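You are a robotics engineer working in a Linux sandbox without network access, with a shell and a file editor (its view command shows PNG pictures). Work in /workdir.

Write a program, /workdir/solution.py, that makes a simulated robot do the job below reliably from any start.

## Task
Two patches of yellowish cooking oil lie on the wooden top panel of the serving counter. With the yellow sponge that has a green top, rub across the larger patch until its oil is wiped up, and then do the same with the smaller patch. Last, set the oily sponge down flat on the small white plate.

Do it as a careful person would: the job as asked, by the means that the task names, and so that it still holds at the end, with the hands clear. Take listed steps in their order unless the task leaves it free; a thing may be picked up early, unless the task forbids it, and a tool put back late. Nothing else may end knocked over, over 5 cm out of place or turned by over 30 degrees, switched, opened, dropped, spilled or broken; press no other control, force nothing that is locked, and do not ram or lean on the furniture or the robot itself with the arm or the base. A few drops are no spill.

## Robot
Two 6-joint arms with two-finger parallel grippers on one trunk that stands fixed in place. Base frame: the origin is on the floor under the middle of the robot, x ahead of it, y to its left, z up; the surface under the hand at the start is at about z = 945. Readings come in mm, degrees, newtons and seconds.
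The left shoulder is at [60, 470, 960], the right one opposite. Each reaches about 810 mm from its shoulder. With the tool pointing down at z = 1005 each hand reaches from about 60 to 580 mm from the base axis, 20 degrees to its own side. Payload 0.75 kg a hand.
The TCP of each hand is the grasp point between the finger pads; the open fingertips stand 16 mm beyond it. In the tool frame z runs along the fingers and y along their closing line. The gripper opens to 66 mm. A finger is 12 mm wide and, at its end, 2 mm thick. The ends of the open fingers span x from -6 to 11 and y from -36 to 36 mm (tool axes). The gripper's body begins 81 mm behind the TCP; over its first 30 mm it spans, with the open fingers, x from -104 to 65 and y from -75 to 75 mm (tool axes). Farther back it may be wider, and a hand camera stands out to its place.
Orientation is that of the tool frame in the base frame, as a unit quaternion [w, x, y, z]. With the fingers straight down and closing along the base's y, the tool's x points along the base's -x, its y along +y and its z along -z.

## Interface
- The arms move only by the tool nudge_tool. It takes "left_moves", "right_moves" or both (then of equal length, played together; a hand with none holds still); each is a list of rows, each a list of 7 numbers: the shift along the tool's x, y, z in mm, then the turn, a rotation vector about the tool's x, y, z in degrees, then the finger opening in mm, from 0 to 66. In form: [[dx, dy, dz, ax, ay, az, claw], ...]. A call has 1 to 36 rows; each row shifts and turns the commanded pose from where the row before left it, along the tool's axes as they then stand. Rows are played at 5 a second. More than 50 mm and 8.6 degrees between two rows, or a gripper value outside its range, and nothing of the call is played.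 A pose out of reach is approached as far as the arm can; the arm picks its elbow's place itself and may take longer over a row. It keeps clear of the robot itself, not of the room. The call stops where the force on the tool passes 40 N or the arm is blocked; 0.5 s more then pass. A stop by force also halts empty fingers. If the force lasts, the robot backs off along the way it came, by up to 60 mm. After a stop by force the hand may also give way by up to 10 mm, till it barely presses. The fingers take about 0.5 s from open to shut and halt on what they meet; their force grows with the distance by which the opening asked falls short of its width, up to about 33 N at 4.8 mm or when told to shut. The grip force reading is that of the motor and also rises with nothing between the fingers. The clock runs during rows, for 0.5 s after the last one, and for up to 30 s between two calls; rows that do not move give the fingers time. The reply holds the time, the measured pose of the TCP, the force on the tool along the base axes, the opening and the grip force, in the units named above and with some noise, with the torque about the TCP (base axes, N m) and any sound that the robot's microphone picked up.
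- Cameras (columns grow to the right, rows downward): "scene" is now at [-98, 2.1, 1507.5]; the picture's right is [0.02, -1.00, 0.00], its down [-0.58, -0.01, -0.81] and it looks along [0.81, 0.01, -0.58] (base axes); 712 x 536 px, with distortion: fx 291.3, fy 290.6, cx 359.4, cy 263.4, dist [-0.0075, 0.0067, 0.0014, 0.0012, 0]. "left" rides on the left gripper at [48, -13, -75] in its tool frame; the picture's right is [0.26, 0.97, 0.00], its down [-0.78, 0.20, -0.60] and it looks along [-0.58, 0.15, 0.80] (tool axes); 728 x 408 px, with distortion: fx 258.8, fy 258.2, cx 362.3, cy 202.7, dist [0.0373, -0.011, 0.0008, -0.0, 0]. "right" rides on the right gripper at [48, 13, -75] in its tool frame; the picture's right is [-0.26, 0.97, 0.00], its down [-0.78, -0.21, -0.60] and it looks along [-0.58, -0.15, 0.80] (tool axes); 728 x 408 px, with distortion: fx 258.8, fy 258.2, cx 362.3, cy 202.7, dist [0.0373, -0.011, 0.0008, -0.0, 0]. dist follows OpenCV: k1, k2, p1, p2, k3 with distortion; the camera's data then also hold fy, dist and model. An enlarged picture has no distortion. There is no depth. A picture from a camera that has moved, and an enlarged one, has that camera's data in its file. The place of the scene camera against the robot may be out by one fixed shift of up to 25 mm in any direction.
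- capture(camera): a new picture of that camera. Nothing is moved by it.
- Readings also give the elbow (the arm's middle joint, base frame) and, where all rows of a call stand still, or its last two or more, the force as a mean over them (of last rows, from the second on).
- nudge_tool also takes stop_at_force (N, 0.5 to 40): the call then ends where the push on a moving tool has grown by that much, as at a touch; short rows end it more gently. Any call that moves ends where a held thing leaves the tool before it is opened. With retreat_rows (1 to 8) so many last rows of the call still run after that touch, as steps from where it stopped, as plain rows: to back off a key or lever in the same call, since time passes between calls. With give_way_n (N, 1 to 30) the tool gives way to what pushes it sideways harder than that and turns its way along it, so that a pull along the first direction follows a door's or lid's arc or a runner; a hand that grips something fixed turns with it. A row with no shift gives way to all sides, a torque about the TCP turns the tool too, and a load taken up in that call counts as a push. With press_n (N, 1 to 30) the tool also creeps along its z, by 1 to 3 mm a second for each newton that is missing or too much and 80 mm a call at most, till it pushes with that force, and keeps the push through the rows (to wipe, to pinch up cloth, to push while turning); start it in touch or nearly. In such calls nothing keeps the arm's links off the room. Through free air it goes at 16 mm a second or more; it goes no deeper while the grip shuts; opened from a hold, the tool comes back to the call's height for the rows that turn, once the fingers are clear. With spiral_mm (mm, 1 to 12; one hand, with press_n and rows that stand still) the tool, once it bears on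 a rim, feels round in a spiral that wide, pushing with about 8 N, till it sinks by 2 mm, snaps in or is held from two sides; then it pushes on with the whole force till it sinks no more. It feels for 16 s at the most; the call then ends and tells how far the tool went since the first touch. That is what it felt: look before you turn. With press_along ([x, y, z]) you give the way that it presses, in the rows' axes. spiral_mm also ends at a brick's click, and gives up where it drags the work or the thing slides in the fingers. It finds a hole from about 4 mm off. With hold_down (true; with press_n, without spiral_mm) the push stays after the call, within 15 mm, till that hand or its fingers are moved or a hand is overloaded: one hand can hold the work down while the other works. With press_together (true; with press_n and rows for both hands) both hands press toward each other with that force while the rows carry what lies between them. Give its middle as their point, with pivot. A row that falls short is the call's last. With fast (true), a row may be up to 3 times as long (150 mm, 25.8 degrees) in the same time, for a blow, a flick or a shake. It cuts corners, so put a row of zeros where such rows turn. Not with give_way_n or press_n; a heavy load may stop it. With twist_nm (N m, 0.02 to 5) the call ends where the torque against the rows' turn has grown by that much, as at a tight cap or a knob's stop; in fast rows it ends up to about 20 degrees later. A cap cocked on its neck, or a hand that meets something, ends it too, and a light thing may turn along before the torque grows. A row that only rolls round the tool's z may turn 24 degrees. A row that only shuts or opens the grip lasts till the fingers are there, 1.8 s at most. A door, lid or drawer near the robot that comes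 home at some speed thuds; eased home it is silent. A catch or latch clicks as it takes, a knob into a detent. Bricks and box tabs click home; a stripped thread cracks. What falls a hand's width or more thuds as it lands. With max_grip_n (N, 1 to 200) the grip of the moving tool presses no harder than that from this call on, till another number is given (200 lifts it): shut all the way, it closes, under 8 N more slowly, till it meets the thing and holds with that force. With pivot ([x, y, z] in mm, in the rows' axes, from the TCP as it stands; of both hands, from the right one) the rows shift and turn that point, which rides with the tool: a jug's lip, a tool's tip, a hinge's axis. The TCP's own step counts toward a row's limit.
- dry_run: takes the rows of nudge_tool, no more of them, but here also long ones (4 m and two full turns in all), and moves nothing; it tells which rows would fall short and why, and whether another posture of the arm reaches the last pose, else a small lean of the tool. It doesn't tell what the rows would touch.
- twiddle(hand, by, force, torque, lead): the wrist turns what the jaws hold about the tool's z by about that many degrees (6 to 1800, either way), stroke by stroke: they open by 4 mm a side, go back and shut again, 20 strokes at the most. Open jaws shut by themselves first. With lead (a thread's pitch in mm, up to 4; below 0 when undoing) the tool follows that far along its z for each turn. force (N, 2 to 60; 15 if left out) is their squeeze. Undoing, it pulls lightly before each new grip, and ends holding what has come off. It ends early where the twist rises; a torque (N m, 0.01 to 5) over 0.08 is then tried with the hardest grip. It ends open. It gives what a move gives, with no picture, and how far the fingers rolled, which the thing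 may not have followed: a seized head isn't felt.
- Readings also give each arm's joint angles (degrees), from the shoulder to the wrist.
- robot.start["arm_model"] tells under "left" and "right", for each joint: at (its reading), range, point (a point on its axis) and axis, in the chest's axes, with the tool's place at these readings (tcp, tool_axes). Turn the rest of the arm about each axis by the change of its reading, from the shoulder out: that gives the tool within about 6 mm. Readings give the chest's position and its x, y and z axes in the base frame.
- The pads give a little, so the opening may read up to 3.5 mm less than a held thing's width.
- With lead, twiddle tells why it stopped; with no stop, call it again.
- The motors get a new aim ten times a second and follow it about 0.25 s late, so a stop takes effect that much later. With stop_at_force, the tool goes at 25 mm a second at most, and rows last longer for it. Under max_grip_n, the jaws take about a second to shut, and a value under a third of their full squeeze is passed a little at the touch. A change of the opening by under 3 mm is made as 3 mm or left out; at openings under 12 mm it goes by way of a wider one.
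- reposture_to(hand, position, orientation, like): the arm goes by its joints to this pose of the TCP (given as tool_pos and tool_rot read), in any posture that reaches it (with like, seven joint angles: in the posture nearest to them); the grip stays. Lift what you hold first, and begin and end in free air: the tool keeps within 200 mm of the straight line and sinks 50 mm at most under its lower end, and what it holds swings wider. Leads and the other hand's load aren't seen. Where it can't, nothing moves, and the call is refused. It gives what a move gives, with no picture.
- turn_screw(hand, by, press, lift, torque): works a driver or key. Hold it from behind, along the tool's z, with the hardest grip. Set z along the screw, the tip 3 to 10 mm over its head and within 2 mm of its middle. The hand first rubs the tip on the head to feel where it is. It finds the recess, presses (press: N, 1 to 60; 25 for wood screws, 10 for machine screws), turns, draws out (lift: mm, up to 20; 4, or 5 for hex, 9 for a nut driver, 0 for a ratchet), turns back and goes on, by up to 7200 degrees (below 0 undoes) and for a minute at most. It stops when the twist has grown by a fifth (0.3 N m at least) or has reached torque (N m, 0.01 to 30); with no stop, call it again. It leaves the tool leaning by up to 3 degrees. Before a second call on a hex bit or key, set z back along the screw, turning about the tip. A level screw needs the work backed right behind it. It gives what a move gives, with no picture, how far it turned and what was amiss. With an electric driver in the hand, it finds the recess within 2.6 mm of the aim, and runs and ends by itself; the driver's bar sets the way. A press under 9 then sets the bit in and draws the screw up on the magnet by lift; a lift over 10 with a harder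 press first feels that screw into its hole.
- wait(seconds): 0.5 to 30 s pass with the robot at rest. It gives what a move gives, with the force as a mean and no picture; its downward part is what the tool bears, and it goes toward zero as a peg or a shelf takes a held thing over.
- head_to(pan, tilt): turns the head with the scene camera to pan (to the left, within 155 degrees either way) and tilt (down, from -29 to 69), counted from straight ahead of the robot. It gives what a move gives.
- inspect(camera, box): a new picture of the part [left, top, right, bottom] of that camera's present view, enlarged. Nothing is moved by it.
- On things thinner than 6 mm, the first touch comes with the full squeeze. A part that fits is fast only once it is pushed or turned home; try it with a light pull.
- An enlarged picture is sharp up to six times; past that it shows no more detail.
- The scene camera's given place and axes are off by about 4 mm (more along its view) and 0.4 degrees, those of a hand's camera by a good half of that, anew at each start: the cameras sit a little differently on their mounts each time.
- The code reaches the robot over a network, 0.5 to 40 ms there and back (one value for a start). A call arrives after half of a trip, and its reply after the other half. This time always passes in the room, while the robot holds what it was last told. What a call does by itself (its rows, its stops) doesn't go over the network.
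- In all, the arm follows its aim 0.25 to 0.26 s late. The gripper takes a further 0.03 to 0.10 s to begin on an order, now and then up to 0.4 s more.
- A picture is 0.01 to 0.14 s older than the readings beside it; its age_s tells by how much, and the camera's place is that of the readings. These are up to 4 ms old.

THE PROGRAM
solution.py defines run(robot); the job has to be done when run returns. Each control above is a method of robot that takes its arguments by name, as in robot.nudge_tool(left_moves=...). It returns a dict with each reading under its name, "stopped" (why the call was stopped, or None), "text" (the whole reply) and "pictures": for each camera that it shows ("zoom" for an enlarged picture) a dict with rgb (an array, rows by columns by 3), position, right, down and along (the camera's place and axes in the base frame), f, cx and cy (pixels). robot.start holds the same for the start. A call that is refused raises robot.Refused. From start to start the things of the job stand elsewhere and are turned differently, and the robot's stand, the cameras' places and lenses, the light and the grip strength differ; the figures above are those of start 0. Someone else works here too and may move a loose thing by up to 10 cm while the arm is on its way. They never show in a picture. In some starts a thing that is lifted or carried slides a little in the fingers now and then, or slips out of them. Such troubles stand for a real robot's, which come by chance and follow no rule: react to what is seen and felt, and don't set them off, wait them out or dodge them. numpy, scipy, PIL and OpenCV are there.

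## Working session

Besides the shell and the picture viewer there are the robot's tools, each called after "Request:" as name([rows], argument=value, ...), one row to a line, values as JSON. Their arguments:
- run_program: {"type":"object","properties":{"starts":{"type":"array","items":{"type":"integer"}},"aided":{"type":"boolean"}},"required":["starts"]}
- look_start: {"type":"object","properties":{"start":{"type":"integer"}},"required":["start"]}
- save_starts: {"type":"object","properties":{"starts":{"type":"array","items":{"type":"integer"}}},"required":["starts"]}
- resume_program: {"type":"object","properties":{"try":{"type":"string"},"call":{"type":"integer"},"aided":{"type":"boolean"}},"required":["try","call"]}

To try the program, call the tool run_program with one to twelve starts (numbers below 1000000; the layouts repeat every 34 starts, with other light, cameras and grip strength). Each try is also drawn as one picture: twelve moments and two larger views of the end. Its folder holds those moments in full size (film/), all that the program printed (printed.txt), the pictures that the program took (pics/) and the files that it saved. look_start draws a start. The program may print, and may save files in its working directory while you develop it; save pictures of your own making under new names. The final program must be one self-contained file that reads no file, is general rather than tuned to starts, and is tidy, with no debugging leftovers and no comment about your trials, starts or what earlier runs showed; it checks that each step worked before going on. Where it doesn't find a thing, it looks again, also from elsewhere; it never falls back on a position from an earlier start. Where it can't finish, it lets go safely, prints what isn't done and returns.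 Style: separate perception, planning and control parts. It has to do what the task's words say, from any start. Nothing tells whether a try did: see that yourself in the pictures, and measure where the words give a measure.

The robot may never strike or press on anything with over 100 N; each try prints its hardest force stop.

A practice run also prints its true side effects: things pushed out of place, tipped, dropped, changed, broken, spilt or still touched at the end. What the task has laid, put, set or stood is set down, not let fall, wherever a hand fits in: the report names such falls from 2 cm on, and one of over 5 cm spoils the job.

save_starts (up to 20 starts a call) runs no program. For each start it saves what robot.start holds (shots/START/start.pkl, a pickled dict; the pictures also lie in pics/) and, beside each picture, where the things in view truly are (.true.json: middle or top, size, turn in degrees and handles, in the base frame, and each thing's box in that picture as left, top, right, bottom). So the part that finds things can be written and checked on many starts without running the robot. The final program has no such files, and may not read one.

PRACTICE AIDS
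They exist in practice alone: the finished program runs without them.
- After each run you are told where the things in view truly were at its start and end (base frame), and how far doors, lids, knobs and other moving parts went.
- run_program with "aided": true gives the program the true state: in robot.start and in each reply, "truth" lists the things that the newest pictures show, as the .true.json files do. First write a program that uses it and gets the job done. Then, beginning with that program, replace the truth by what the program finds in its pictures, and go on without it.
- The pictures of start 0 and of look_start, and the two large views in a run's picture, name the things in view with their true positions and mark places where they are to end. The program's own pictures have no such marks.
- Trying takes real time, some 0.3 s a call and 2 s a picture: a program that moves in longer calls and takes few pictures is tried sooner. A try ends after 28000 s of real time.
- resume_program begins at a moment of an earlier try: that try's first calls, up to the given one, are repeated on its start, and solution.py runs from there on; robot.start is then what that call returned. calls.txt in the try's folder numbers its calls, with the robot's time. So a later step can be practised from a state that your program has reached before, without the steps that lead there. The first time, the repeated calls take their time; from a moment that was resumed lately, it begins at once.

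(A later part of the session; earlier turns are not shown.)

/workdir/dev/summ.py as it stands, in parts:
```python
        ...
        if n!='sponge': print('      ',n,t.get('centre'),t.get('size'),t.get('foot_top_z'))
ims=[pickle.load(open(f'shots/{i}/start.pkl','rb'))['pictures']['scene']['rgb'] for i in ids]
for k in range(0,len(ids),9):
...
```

View /workdir/dev/m0.png

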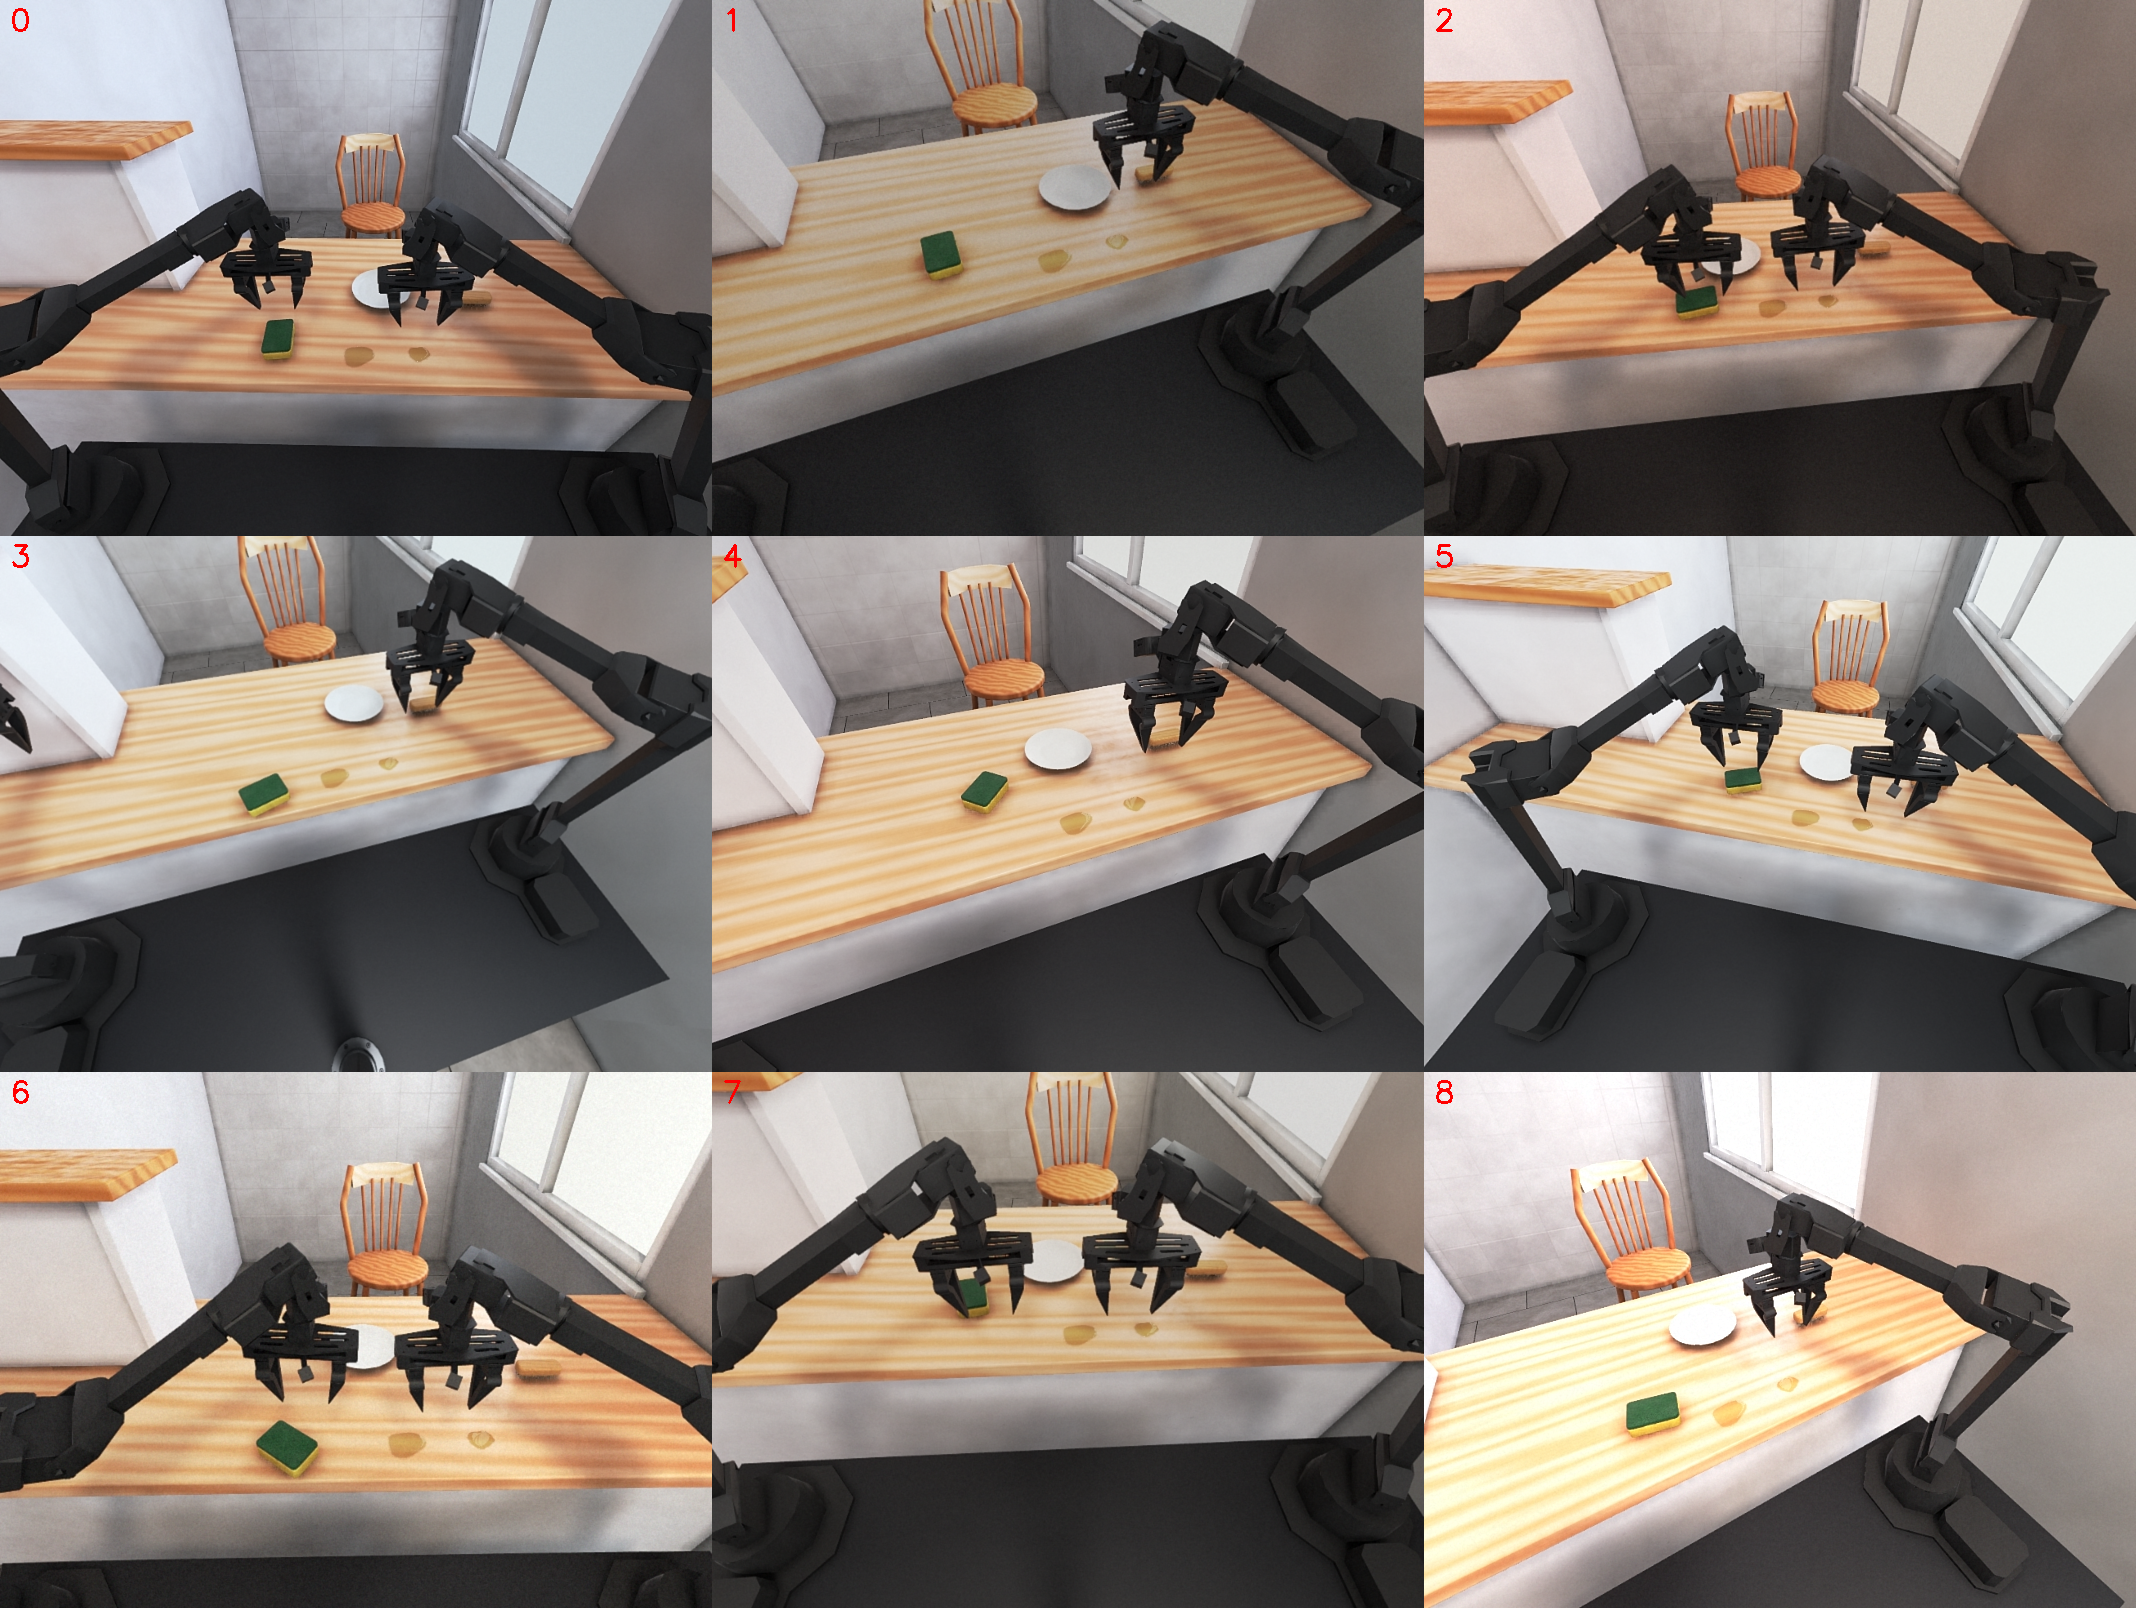

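View /workdir/dev/m1.png

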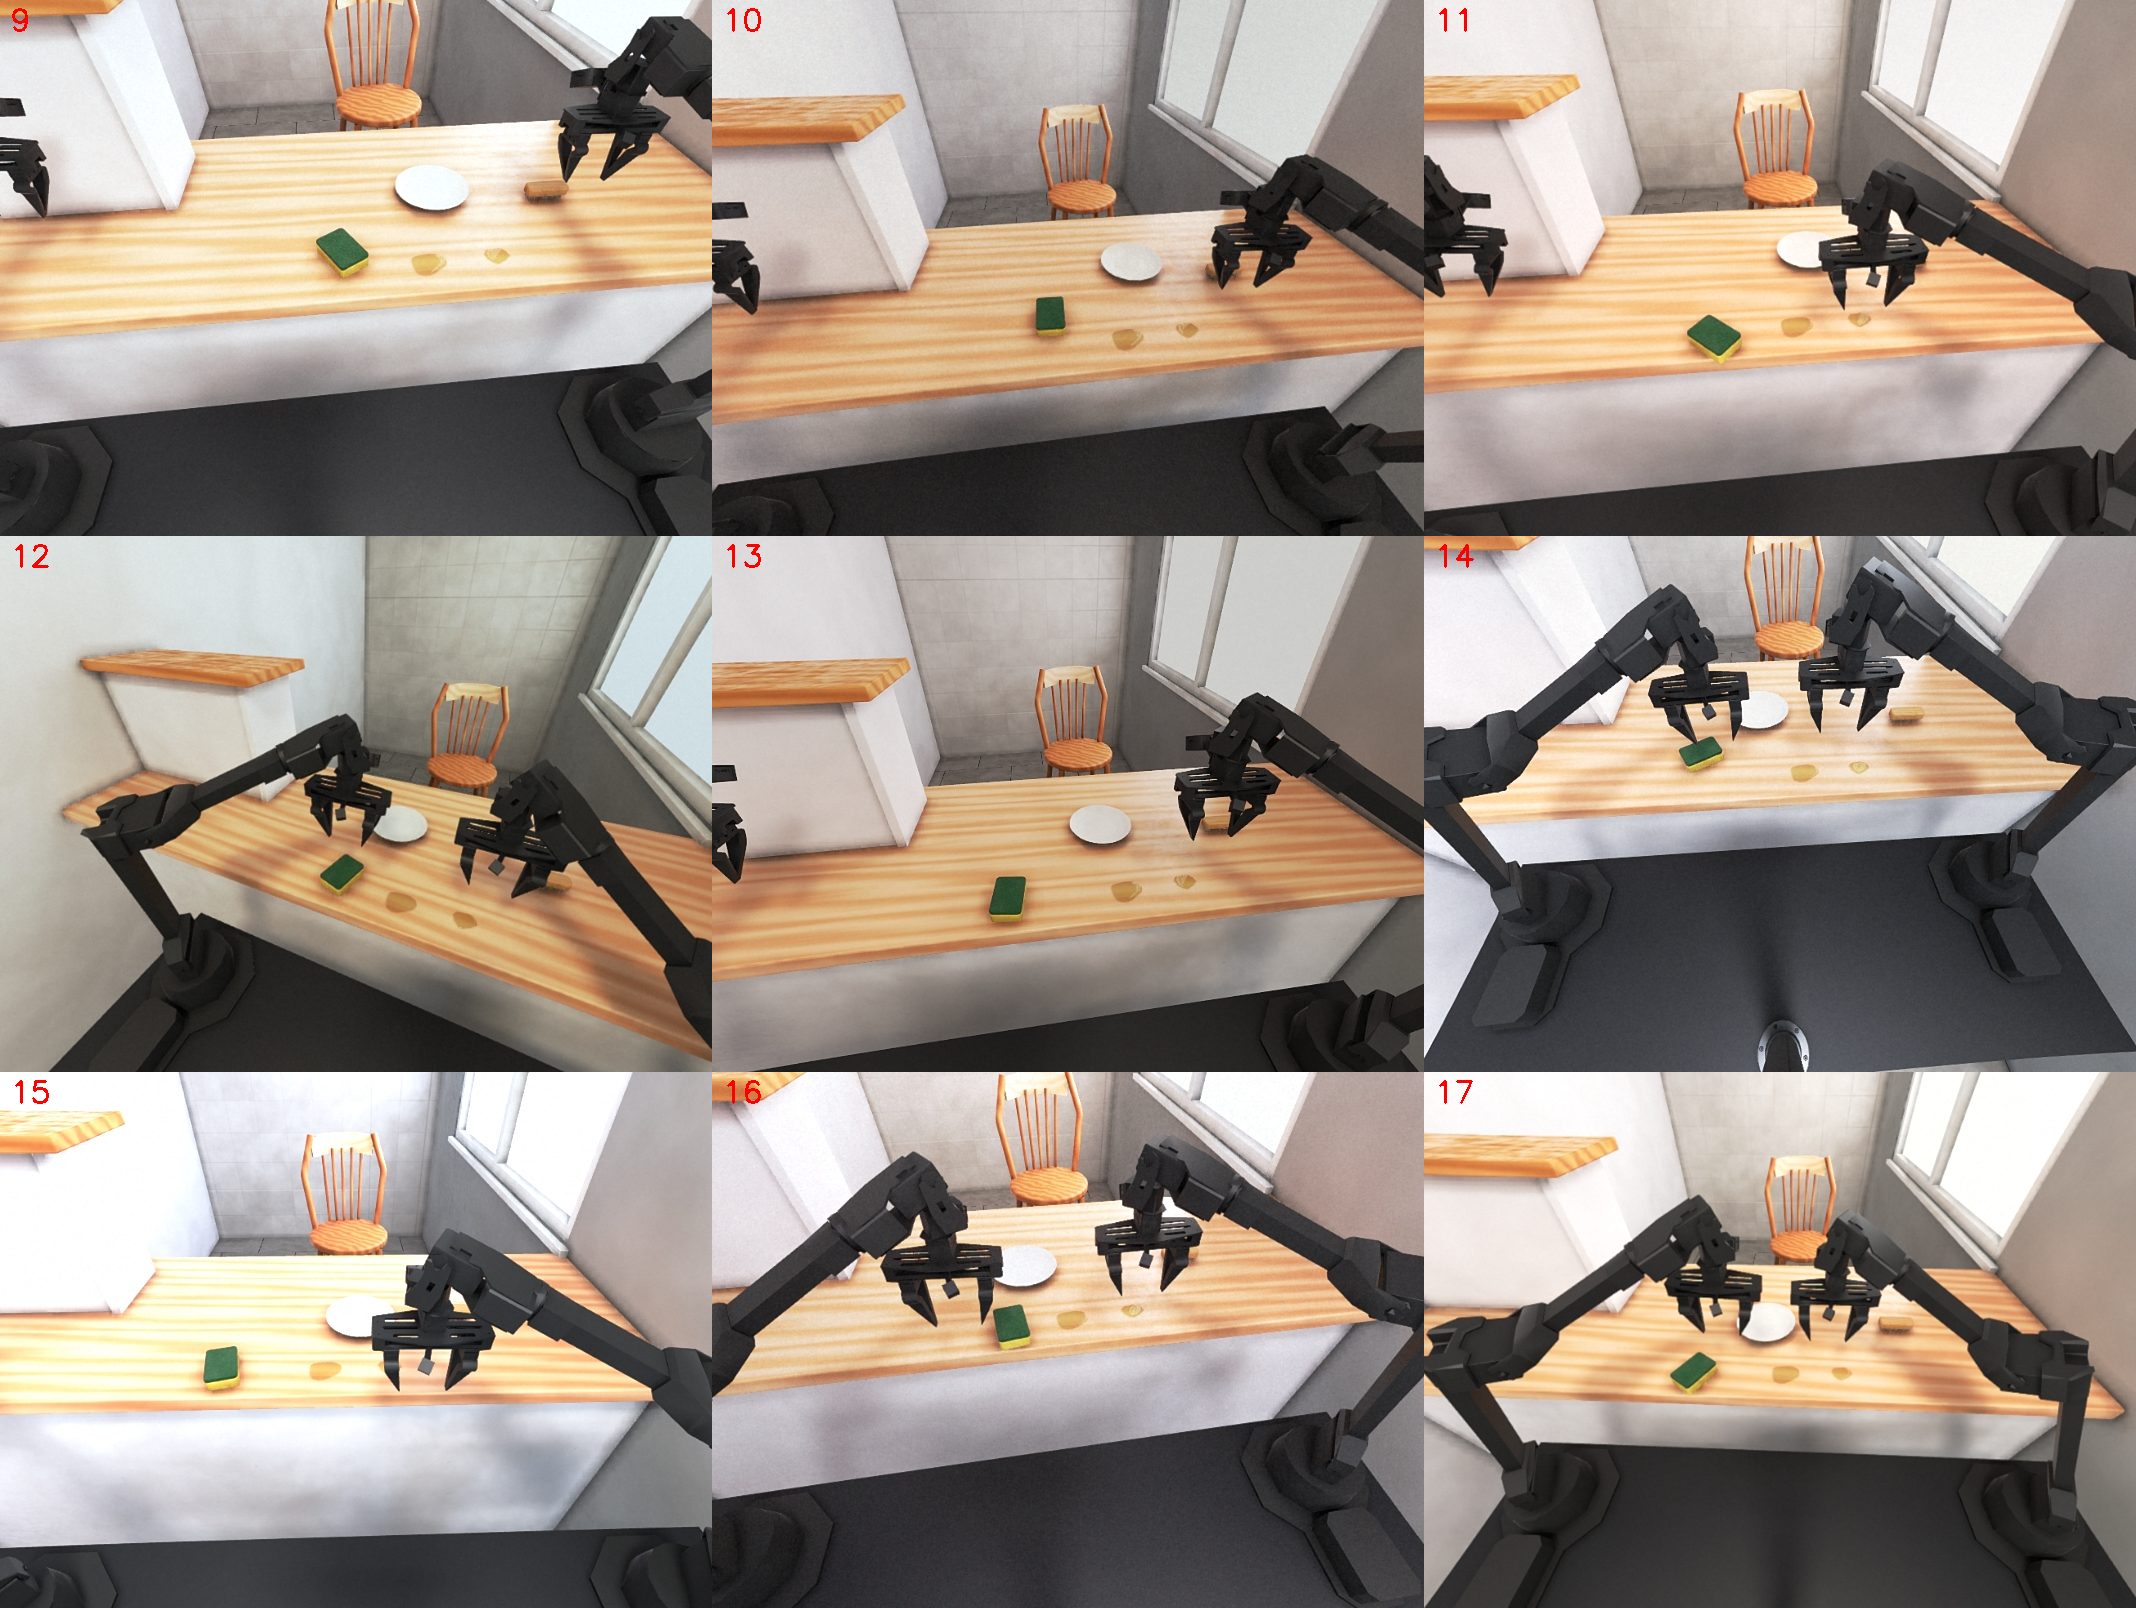

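```bash
cd /workdir; cat > dev/common.py <<'E'
import pickle, json, numpy as np, cv2, os
def load(i):
    d=pickle.load(open(f'/workdir/shots/{i}/start.pkl','rb'))
    th={}
    for c in ['scene','left','right']:
        for t in json.load(open(f'/workdir/shots/{i}/pics/000_{c}.true.json'))['things']:
            th.setdefault(t['name'],t)
    return d,th
def project(p,P):
    P=np.asarray(P,float); R=np.array([p['right'],p['down'],p['along']])
    c=(P-p['position'])@R.T
    x=c[...,0]/c[...,2]; y=c[...,1]/c[...,2]
    k=p.get('dist')
    if k is not None:
        r2=x*x+y*y; s=1+k[0]*r2+k[1]*r2*r2+k[4]*r2**3
        x,y=x*s+2*k[2]*x*y+k[3]*(r2+2*x*x), y*s+k[2]*(r2+2*y*y)+2*k[3]*x*y
    return np.stack([p['f']*x+p['cx'],p.get('fy',p['f'])*y+p['cy']],-1)
def ortho(p,x0,x1,y0,y1,z,s=1.0):
    xs=np.arange(x1,x0,-s); ys=np.arange(y1,y0,-s)
    X,Y=np.meshgrid(xs,ys,indexing='ij')
    uv=project(p,np.stack([X,Y,np.full_like(X,z,dtype=float)],-1)).astype(np.float32)
    return cv2.remap(p['rgb'],uv[...,0],uv[...,1],cv2.INTER_CUBIC),xs,ys
E
cat > dev/a1.py <<'E'
from common import *
tiles=[]
for i in range(40):
    d,th=load(i); p=d['pictures']['scene']
    im,xs,ys=ortho(p,150,800,-600,400,977-2,1.0)
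    f=im.astype(int)
    m=((f[...,1]>f[...,0]+10)&(f[...,1]>f[...,2]+5)).astype(np.uint8)
    n,lab,st,ce=cv2.connectedComponentsWithStats(m)
    k=1+np.argmax(st[1:,4])
    c=np.array([800-ce[k][1],400-ce[k][0]])
    print(i,np.round(c-th['sponge']['centre'][:2],1),st[k,4],p['position'],p['f'], np.round(np.array(p['dist']),3))
    im,xs,ys=ortho(p,200,560,-460,340,945,2.0)
    tiles.append(cv2.putText(im.copy(),str(i),(5,20),0,.6,(255,0,0),2))
M=np.vstack([np.hstack(tiles[j:j+5]) for j in range(0,35,5)])
cv2.imwrite('o.png',M[...,::-1])
E
cd dev; python3 a1.py
```

```text
0 [-2.4  2.2] 5638 [ -98.     2.1 1507.5] 291.3 [-0.008  0.007  0.001  0.001  0.   ]
1 [ -2.3 -10.6] 5560 [-118.8  -30.6 1481.4] 353.1 [-0.008  0.007  0.001  0.001  0.   ]
2 [1.2 3.1] 4704 [-103.1  -10.5 1498. ] 305.1 [-0.008  0.007  0.001  0.001  0.   ]
3 [-5.4  2.1] 5891 [-122.7  -24.1 1474.6] 287.4 [-0.008  0.007  0.001  0.001  0.   ]
4 [ -4.5 -12.2] 5653 [-113.8  -33.7 1489.3] 347.6 [-0.008  0.007  0.001  0.001  0.   ]
5 [-0.6  7.9] 5762 [-109.3   20.5 1490.5] 293.3 [-0.008  0.007  0.001  0.001  0.   ]
6 [-20.1  -8.2] 5485 [ -99.7   -1.9 1503.8] 366.5 [-0.008  0.007  0.001  0.001  0.   ]
7 [ -3.8 -11.7] 3689 [-111.    -4.4 1484.9] 360.8 [-0.008  0.007  0.001  0.001  0.   ]
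8 [-1.9  9.6] 5914 [-115.   -52.6 1501.3] 349.8 [-0.008  0.007  0.001  0.001  0.   ]
9 [-20.2  -1.8] 5839 [-111.5   -9.6 1484.9] 375.3 [-0.008  0.007  0.001  0.001  0.   ]
10 [-12.8   2.3] 5436 [-101.4  -13.1 1502. ] 308.7 [-0.008  0.007  0.001  0.001  0.   ]
11 [-21.4   2.1] 5560 [-100.3  -10.3 1503.7] 352.2 [-0.008  0.007  0.001  0.001  0.   ]
12 [-5.5 -1.7] 5537 [-104.4   40.6 1510.6] 289.9 [-0.008  0.007  0.001  0.001  0.   ]
13 [-2.  -8.8] 5743 [ -97.2  -14.4 1511.9] 324.0 [-0.008  0.007  0.001  0.001  0.   ]
14 [ 6.4 -1.7] 5892 [-119.9   -6.5 1474.3] 280.8 [-0.008  0.007  0.001  0.001  0.   ]
15 [-13.3  -5.7] 5951 [-101.4   -2.5 1500.5] 374.1 [-0.008  0.007  0.001  0.001  0.   ]
16 [ 3.2 -4.2] 5633 [-111.   -13.9 1486.3] 350.4 [-0.008  0.007  0.001  0.001  0.   ]
17 [-0.3  3.7] 5488 [-106.2    3.9 1492.1] 280.8 [-0.008  0.007  0.001  0.001  0.   ]
18 [-10.6 -11.3] 5339 [-113.3  -46.5 1498.6] 320.4 [-0.008  0.007  0.001  0.001  0.   ]
19 [-3.2  7.3] 5751 [-101.4   -2.7 1500.5] 271.0 [-0.008  0.007  0.001  0.001  0.   ]
20 [8.3 0.4] 5401 [ -97.8    4.8 1508.1] 295.5 [-0.008  0.007  0.001  0.001  0.   ]
21 [5.8 1.5] 5669 [-105.5  -12.  1494.3] 318.2 [-0.008  0.007  0.001  0.001  0.   ]
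22 [-10.6   2.1] 5822 [-112.3    6.7 1483.5] 327.0 [-0.008  0.007  0.001  0.001  0.   ]
23 [-14.   -3.9] 5786 [-103.8   12.9 1497.3] 357.7 [-0.008  0.007  0.001  0.001  0.   ]
24 [-19.8  -4.8] 5278 [-1.038e+02  5.000e-01  1.496e+03] 299.5 [-0.008  0.007  0.001  0.001  0.   ]
25 [-8.5  4.7] 5684 [-116.2  -35.7 1487. ] 297.1 [-0.008  0.007  0.001  0.001  0.   ]
26 [6.  8.7] 3583 [ -97.4   26.1 1517.2] 324.1 [-0.008  0.007  0.001  0.001  0.   ]
27 [-2.2  8.6] 5101 [ -95.8   -6.5 1513.3] 364.0 [-0.008  0.007  0.001  0.001  0.   ]
28 [-17.6  -0.3] 5510 [-115.1  -10.9 1480.4] 305.7 [-0.008  0.007  0.001  0.001  0.   ]
29 [ -7.2 -13.2] 6034 [-109.3   -8.3 1487.7] 364.6 [-0.008  0.007  0.001  0.001  0.   ]
30 [-22.6  12.1] 5738 [-101.5   -1.9 1500.1] 355.4 [-0.008  0.007  0.001  0.001  0.   ]
31 [ -8.2 -16.7] 5721 [ -98.5    6.8 1506.8] 302.0 [-0.008  0.007  0.001  0.001  0.   ]
32 [5.3 5.5] 5063 [-101.1    3.9 1501.3] 283.4 [-0.008  0.007  0.001  0.001  0.   ]
33 [-15.9  -3.2] 5896 [-101.1   11.8 1502.3] 366.0 [-0.008  0.007  0.001  0.001  0.   ]
34 [-8.2 -5.4] 5506 [-9.9500e+01 -3.0000e-01  1.5041e+03] 353.9 [-0.008  0.007  0.001  0.001  0.   ]
35 [-10.4  10.5] 5724 [-117.3   -2.4 1477. ] 319.6 [-0.008  0.007  0.001  0.001  0.   ]
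36 [-11.9   5.4] 5190 [-115.1    7.  1479.8] 351.8 [-0.008  0.007  0.001  0.001  0.   ]
37 [12.2  0.3] 5880 [-100.1  -18.3 1506.3] 304.4 [-0.008  0.007  0.001  0.001  0.   ]
38 [-20.   14.8] 5196 [-103.7  -35.9 1508.6] 323.6 [-0.008  0.007  0.001  0.001  0.   ]
39 [-1.6  6. ] 5844 [-1.1190e+02  1.3000e+00  1.4837e+03] 306.9 [-0.008  0.007  0.001  0.001  0.   ]
```

View /workdir/dev/o.png

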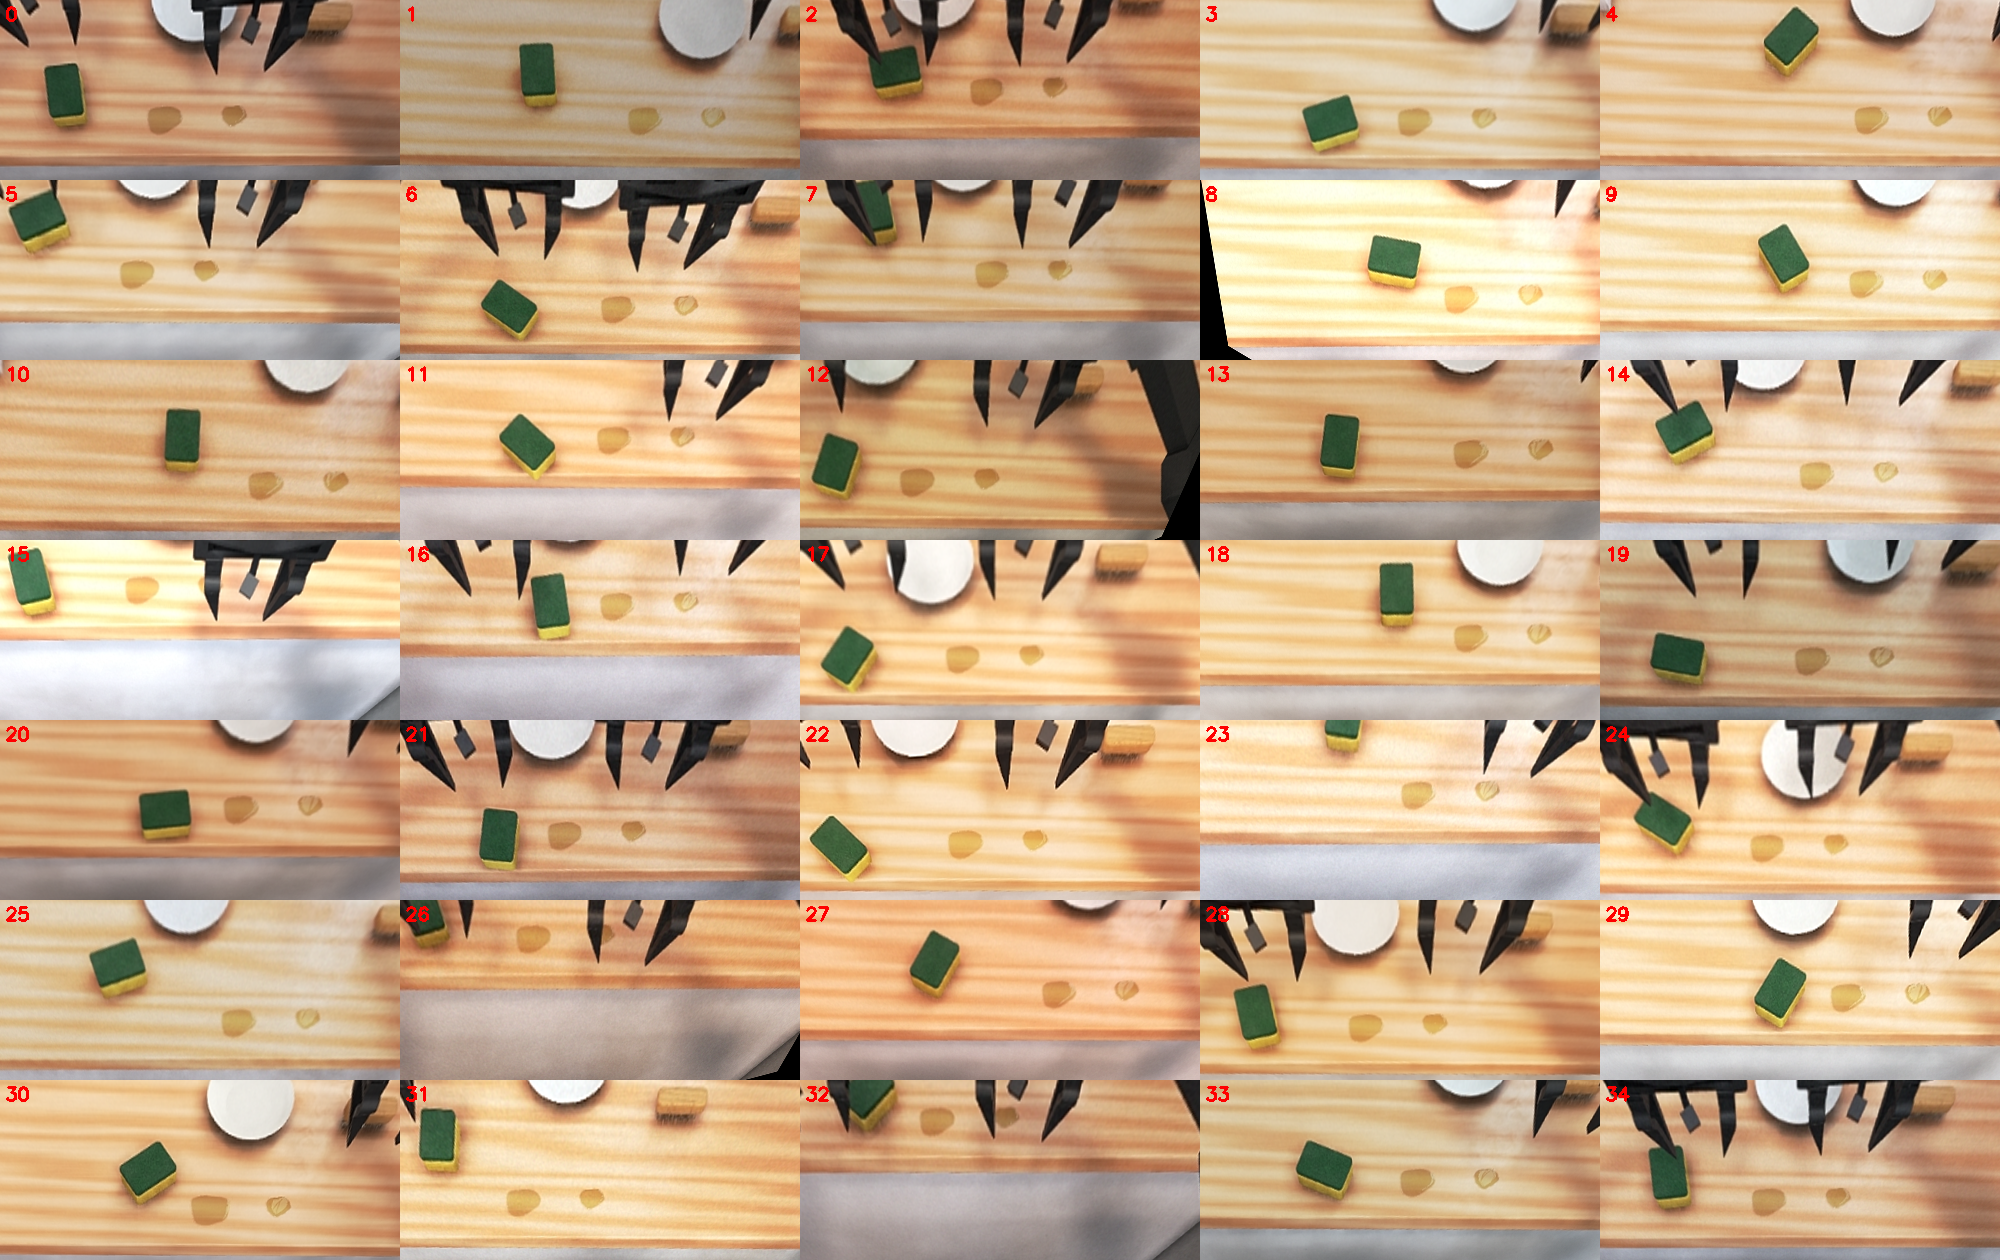

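```bash
cd /workdir; cat > solution.py <<'E'
import numpy as np, pickle
from scipy.spatial.transform import Rotation as Rot
def pose(r,h):
    q=r[h+'_tool_rot']; return np.array(r[h+'_tool_pos']), Rot.from_quat([q[1],q[2],q[3],q[0]]).as_matrix()
def rows(p0,R0,p1,R1,claw,step=25,ang=7):
    rv=Rot.from_matrix(R0.T@R1).as_rotvec(degrees=True)
    n=int(max(1,np.ceil(np.linalg.norm(p1-p0)/step),np.ceil(np.linalg.norm(rv)/ang)))
    out=[];R=R0
    for i in range(n):
        out.append([*(R.T@(p1-p0)/n),*(rv/n),claw]); R=R@Rot.from_rotvec(rv/n,degrees=True).as_matrix()
    return [[float(v) for v in r] for r in out]
def tool(yaw,tilt):
    return Rot.from_euler('z',yaw,degrees=True).as_matrix()@Rot.from_euler('y',180-tilt,degrees=True).as_matrix()
def show(n,r,h='left'):
    print(n,r['time_s'],r[h+'_tool_pos'],r[h+'_tool_rot'],r[h+'_contact_force'],r[h+'_joint angles'],r['stopped'],list(r.get('pictures',{})))
def run(robot):
    s=robot.start
    r=robot.inspect(camera='scene',box=[330,320,450,390]); print(r['text']); print({k:v for k,v in r['pictures']['zoom'].items() if k!='rgb'},r['pictures']['zoom']['rgb'].shape)
    r=robot.nudge_tool(left_moves=[[0,0,0,0,0,0,66]]); print(r['text'], list(r.keys()))
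    for k in range(3):
        r=robot.nudge_tool(left_moves=[[0,0,0,0,0,0,66]]); show('zero',r)
    for k in range(6):
        r=robot.nudge_tool(left_moves=[[0,2,0,0,0,0,66]]); show('y+2',r)
    for k in range(6):
        r=robot.nudge_tool(left_moves=[[0,-2,0,0,0,0,66]]); show('y-2',r)
    for k in range(4):
        r=robot.nudge_tool(left_moves=[[0,0,-3,0,0,0,66]]); show('up3',r)
    for k in range(4):
        r=robot.nudge_tool(left_moves=[[0,0,3,0,0,0,66]]); show('down3',r)
    p,R=pose(s,'left')
    p1=np.array([356-60,199-6,1060.]);R1=tool(6,40)
    rr=rows(p,R,p1,R1,66)
    d=robot.dry_run(left_moves=rr); print(d)
    d=robot.dry_run(left_moves=[[-500,0,0,0,0,0,66]]); print(d)
    r=robot.nudge_tool(left_moves=rr); show('tilt',r); print(Rot.from_matrix(R1).as_quat())
    r=robot.wait(seconds=1); show('wait',r)
    r=robot.capture(camera='left'); print(r['text'])
    r=robot.capture(camera='scene')
    p2=np.array([356-20,199-2,1005.])
    r=robot.nudge_tool(left_moves=rows(p1,R1,p2,R1,66)); show('down',r)
    r=robot.capture(camera='left')
    r=robot.inspect(camera='left',box=[200,50,520,300]); print({k:v for k,v in r['pictures']['zoom'].items() if k!='rgb'},r['pictures']['zoom']['rgb'].shape)
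    r=robot.inspect(camera='scene',box=[220,270,340,380])
    r=robot.head_to(pan=0,tilt=50); print(r['text'],list(r.get('pictures',{})))
E
```

```text
(no output)
```

Request:
run_program(starts=[0], aided=true)

```text
start 0: the program ran to its end; ended at 23 s after 36 calls; force stops 0; side effects: sponge was laid on the spill, not wiped over it; picture: runs/003_start0/film.png
truly, at the start (base frame, mm): sponge middle [356.0, 199.0, 961.0]; small tea plate middle [543.0, -51.0, 955.0], turned -113.0 degrees; nail brush middle [500.0, -300.0, 962.0], turned -90.0 degrees
truly, at the end (base frame, mm): sponge middle [356.0, 199.0, 961.0]; small tea plate middle [543.0, -51.0, 955.0], turned -113.0 degrees; nail brush middle [500.0, -300.0, 962.0], turned -90.0 degrees
t': 0, 'foot_top_z': [945.0, 965.0]}, {'name': 'nail brush', 'centre': [500.0, -300.0, 962.0], 'size': [95.0, 36.0, 34.0], 'yaw': -90.0, 'tilt': 0, 'foot_top_z': [945.0, 979.0]}], 'pictures': {}}
{'stopped': None, 'text': 'left hand would fall short: row 1 (row 1: joint 5 at its end (1 is at the shoulder); short by 378.0 mm and 0.0 degrees; no clear posture reaches the last pose from here)', 'left hand would fall short': 'row 1 (row 1: joint 5 at its end (1 is at the shoulder); short by 378.0 mm and 0.0 degrees; no clear posture reaches the last pose from here)', 'truth': [{'name': 'sponge', 'centre': [356.0, 199.0, 961.0], 'corners': [[404.0, 174.0, 962.0], [397.0, 234.0, 948.0], [308.0, 224.0, 948.0], [315.0, 164.0, 948.0]], 'top_z': 977.0}, {'name': 'small tea plate', 'centre': [543.0, -51.0, 955.0], 'size': [170.0, 167.0, 20.0], 'yaw': -113.0, 'tilt': 0, 'foot_top_z': [945.0, 965.0]}, {'name': 'nail brush', 'centre': [500.0, -300.0, 962.0], 'size': [95.0, 36.0, 34.0],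 'yaw': -90.0, 'tilt': 0, 'foot_top_z': [945.0, 979.0]}], 'pictures': {}}
tilt 19.0 [296.3, 192.4, 1057.5] [0.336, -0.05, 0.94, 0.024] [4.1, -12.9, 4.1] [69.3, -7.8, 0.0, 108.1, -40.0, 73.5, 85.0] None []
[-0.04917971  0.9384048   0.01789995  0.34155142]
wait 20.5 [296.4, 192.8, 1057.4] [0.339, -0.048, 0.939, 0.023] [4.5, -12.7, 4.0] [69.4, -8.0, 0.0, 108.4, -40.3, 73.3, 85.1] None []
taken
down 21.7 [333.8, 196.8, 1012.7] [0.343, -0.052, 0.938, 0.012] [-1.2, -1.3, 6.9] [63.0, -4.4, 0.0, 113.6, -43.0, 61.4, 87.4] None []
{'position': array([ 251.6,  175.6, 1039.1]), 'right': array([-0.2948,  0.9387, -0.1784]), 'down': array([0.1814, 0.2383, 0.9541]), 'along': array([ 0.9382,  0.2489, -0.2406]), 'f': 425.6, 'cx': 367.6, 'cy': 249.1, 'age_s': 0.092} (409, 728, 3)
time_s: 22.9
left_tool_pos: [334.7, 196.7, 1011.4]
left_tool_rot: [0.344, -0.051, 0.937, 0.012]
left_contact_force: [-1.2, -1.9, 6.9]
left_ft_torque: [0.29, 0.2, 0.31]
left_finger_gap: 65.9
left_grip_force: 0.1
left_joint angles: [62.8, -4.3, 0.0, 113.7, -43.1, 61.1, 87.5]
left_elbow: [77.0, 437.0, 1263.9]
right_tool_pos: [272.3, -101.3, 1127.3]
right_tool_rot: [-0.004, 0.0, 1.0, -0.007]
right_contact_force: [-0.7, 1.0, 0.3]
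right_ft_torque: [0.02, -0.03, -0.02]
right_finger_gap: 65.9
right_grip_force: 0.1
right_joint angles: [60.1, 17.1, 0.0, 53.9, 0.1, 109.9, 60.1]
right_elbow: [132.0, -344.1, 1229.1]
chest position: [0.1, -0.1, 960.1]
chest axes: [[1.0, 0.0, 0.0], [0.0, 1.0, 0.0], [0.0, 0.0, 1.0]]
head pan, tilt: [-0.1, 50.0] []
```

```bash
cd /workdir; ls runs/003_start0 runs/003_start0/*/; cut -c1-260 runs/003_start0/printed.txt | grep -v '^right_\|^chest\|^left_' | head -60; head -5 runs/003_start0/calls.txt | cut -c1-200
```

```text
runs/003_start0:
calls.txt
film
film.png
pics
printed.txt
solution.py

runs/003_start0/film/:
00_0s.png
01_5s.png
02_5s.png
03_10s.png
04_10s.png
05_15s.png
06_15s.png
07_20s.png
08_20s.png
09_21s.png
10_21s.png
11_23s.png

runs/003_start0/pics/:
000_left.json
000_left.png
000_right.json
000_right.png
000_scene.json
000_scene.png
001_zoom.json
001_zoom.png
034_left.json
034_left.png
035_scene.json
035_scene.png
037_left.json
037_left.png
038_zoom.json
038_zoom.png
039_zoom.json
039_zoom.png
5.93 times; it has an f, cx and cy of its own
{'position': array([ -98. ,    2.1, 1507.5]), 'right': array([ 0.0184, -0.9998,  0.    ]), 'down': array([-0.583 , -0.0108, -0.8124]), 'along': array([ 0.8122,  0.015 , -0.5831]), 'f': 1728.4, 'cx': 174.9, 'cy': -275.3, 'age_s': 0.08} (539, 712, 3)
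time_s: 0.8
left joints allow a turn about the tool's z of: [220.0, -120.0]
head pan, tilt: [1.1, 35.7] ['stopped', 'text', 'time_s', 'left_tool_pos', 'left_tool_rot', 'left_contact_force', 'left_mean force', 'left_ft_torque', 'left_finger_gap', 'left_grip_force', 'left_joint angles', 'left_elbow', 'right_tool_pos', 'right_tool_rot', 
zero 1.5 [310.5, 170.9, 1128.5] [-0.003, 0.001, 1.0, 0.004] [-1.5, 0.9, -1.4] [50.0, 8.5, 0.0, 66.0, 0.1, 106.2, 49.9] None []
zero 2.2 [310.5, 170.9, 1128.5] [-0.003, 0.001, 1.0, 0.004] [-1.3, 0.3, -2.1] [50.0, 8.5, 0.0, 66.0, 0.1, 106.2, 49.9] None []
zero 2.9 [310.5, 170.9, 1128.5] [-0.003, 0.0, 1.0, 0.004] [-1.8, 0.8, -0.5] [50.0, 8.5, 0.0, 66.0, 0.1, 106.2, 49.9] None []
y+2 3.6 [311.1, 171.4, 1128.4] [-0.003, 0.0, 1.0, 0.004] [6.6, -9.5, 8.0] [49.9, 8.5, 0.0, 66.0, 0.1, 106.2, 49.9] None []
y+2 4.4 [311.5, 173.0, 1125.8] [-0.006, 0.0, 1.0, 0.007] [9.2, -12.2, 9.6] [49.7, 8.5, 0.0, 66.5, 0.1, 106.1, 49.7] None []
y+2 5.1 [312.1, 174.1, 1123.9] [-0.008, 0.0, 1.0, 0.009] [10.4, -13.9, 10.8] [49.6, 8.5, 0.0, 66.9, 0.1, 106.0, 49.5] None []
y+2 5.8 [311.9, 175.5, 1122.4] [-0.009, 0.0, 1.0, 0.011] [11.6, -14.4, 11.5] [49.4, 8.4, 0.0, 67.3, 0.1, 106.0, 49.4] None []
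y+2 6.5 [311.5, 177.2, 1122.2] [-0.009, 0.0, 1.0, 0.011] [12.8, -14.8, 10.6] [49.3, 8.1, 0.0, 67.8, 0.1, 105.8, 49.3] None []
y+2 7.2 [312.5, 178.5, 1121.7] [-0.009, 0.0, 1.0, 0.011] [12.5, -15.5, 10.4] [49.1, 7.9, 0.0, 68.1, 0.0, 105.7, 49.0] None []
y-2 7.9 [312.3, 179.3, 1122.0] [-0.009, 0.0, 1.0, 0.011] [3.6, -4.9, -2.1] [49.0, 7.8, 0.0, 68.2, 0.0, 105.7, 49.0] None []
y-2 8.7 [312.1, 179.1, 1122.2] [-0.01, 0.0, 1.0, 0.011] [1.0, -0.3, -3.7] [49.1, 7.8, 0.0, 68.2, 0.0, 105.7, 49.0] None []
y-2 9.4 [311.2, 178.0, 1122.5] [-0.009, 0.001, 1.0, 0.011] [-1.4, 1.9, -4.8] [49.3, 7.8, 0.0, 68.2, 0.0, 105.7, 49.2] None []
y-2 10.1 [310.6, 176.8, 1124.2] [-0.007, 0.001, 1.0, 0.008] [-5.2, 6.9, -9.0] [49.5, 7.8, 0.0, 67.8, 0.0, 105.7, 49.3] None []
y-2 10.8 [310.0, 175.0, 1126.6] [-0.004, 0.001, 1.0, 0.005] [-7.7, 9.5, -10.2] [49.7, 7.8, 0.0, 67.3, 0.0, 105.7, 49.6] None []
y-2 11.5 [310.4, 173.6, 1130.5] [-0.001, 0.001, 1.0, 0.001] [-9.5, 13.6, -11.8] [49.8, 7.8, 0.0, 66.5, 0.0, 105.9, 49.7] None []
up3 12.2 [309.6, 173.1, 1133.5] [-0.001, 0.0, 1.0, 0.001] [-10.8, 13.8, -12.5] [49.9, 8.0, 0.0, 65.7, 0.0, 106.5, 49.8] None []
up3 12.9 [309.8, 172.6, 1136.5] [-0.001, 0.0, 1.0, 0.001] [-9.1, 12.8, -13.5] [49.9, 8.3, 0.0, 64.7, 0.0, 107.2, 49.9] None []
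up3 13.7 [309.3, 173.1, 1139.8] [-0.001, 0.0, 1.0, 0.001] [-10.6, 13.6, -12.7] [49.9, 8.4, 0.0, 63.9, 0.0, 107.9, 49.9] None []
up3 14.4 [309.7, 172.9, 1143.1] [0.0, 0.0, 1.0, 0.001] [-10.9, 13.5, -13.7] [49.9, 8.6, 0.0, 62.9, 0.0, 108.6, 49.9] None []
down3 15.1 [309.8, 172.7, 1143.1] [0.0, 0.0, 1.0, 0.0] [-0.3, 0.5, 4.7] [49.9, 8.6, 0.0, 62.9, 0.0, 108.5, 49.9] None []
down3 15.8 [310.5, 172.1, 1139.9] [0.0, 0.0, 1.0, 0.0] [3.7, -3.2, 7.8] [50.0, 8.6, 0.0, 63.6, 0.0, 107.9, 49.9] None []
down3 16.5 [310.9, 171.5, 1134.2] [-0.002, 0.0, 1.0, 0.003] [5.8, -5.0, 9.4] [50.0, 8.6, 0.0, 64.7, 0.0, 107.1, 49.9] None []
down3 17.3 [311.2, 171.0, 1129.9] [-0.003, 0.0, 1.0, 0.003] [6.9, -7.2, 9.9] [50.0, 8.6, 0.0, 65.5, 0.0, 106.4, 49.9] None []
{'stopped': None, 'text': 'every row is in reach', 'every row is in reach': '', 'truth': [{'name': 'sponge', 'centre': [356.0, 199.0, 961.0], 'corners': [[404.0, 174.0, 962.0], [397.0, 234.0, 948.0], [308.0, 224.0, 948.0], [315.0, 164.0, 948.0]], 'top_z': 977.
{'stopped': None, 'text': 'left hand would fall short: row 1 (row 1: joint 5 at its end (1 is at the shoulder); short by 378.0 mm and 0.0 degrees; no clear posture reaches the last pose from here)', 'left hand would fall short': 'row 1 (row 1: joint 5 at its e
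tilt 19.0 [296.3, 192.4, 1057.5] [0.336, -0.05, 0.94, 0.024] [4.1, -12.9, 4.1] [69.3, -7.8, 0.0, 108.1, -40.0, 73.5, 85.0] None []
[-0.04917971  0.9384048   0.01789995  0.34155142]
wait 20.5 [296.4, 192.8, 1057.4] [0.339, -0.048, 0.939, 0.023] [4.5, -12.7, 4.0] [69.4, -8.0, 0.0, 108.4, -40.3, 73.3, 85.1] None []
taken
down 21.7 [333.8, 196.8, 1012.7] [0.343, -0.052, 0.938, 0.012] [-1.2, -1.3, 6.9] [63.0, -4.4, 0.0, 113.6, -43.0, 61.4, 87.4] None []
{'position': array([ 251.6,  175.6, 1039.1]), 'right': array([-0.2948,  0.9387, -0.1784]), 'down': array([0.1814, 0.2383, 0.9541]), 'along': array([ 0.9382,  0.2489, -0.2406]), 'f': 425.6, 'cx': 367.6, 'cy': 249.1, 'age_s': 0.092} (409, 728, 3)
time_s: 22.9
head pan, tilt: [-0.1, 50.0] []
1 0.1 s inspect
2 0.8 s nudge_tool
3 1.5 s nudge_tool
4 2.2 s nudge_tool
5 2.9 s nudge_tool
```

```bash
cd /workdir/runs/003_start0/pics; python3 -c "
import cv2,numpy as np
a=[cv2.imread(n+'.png') for n in ['001_zoom','039_zoom','034_left','037_left']]
def pad(i,h,w): 
    o=np.zeros((h,w,3),np.uint8); o[:min(h,i.shape[0]),:min(w,i.shape[1])]=i[:h,:w]; return o
M=np.vstack([np.hstack([pad(a[0],540,728),pad(a[1],540,728)]),np.hstack([a[2],a[3]])])
cv2.imwrite('/workdir/dev/v.png',M)"
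```

```text
(no output)
```

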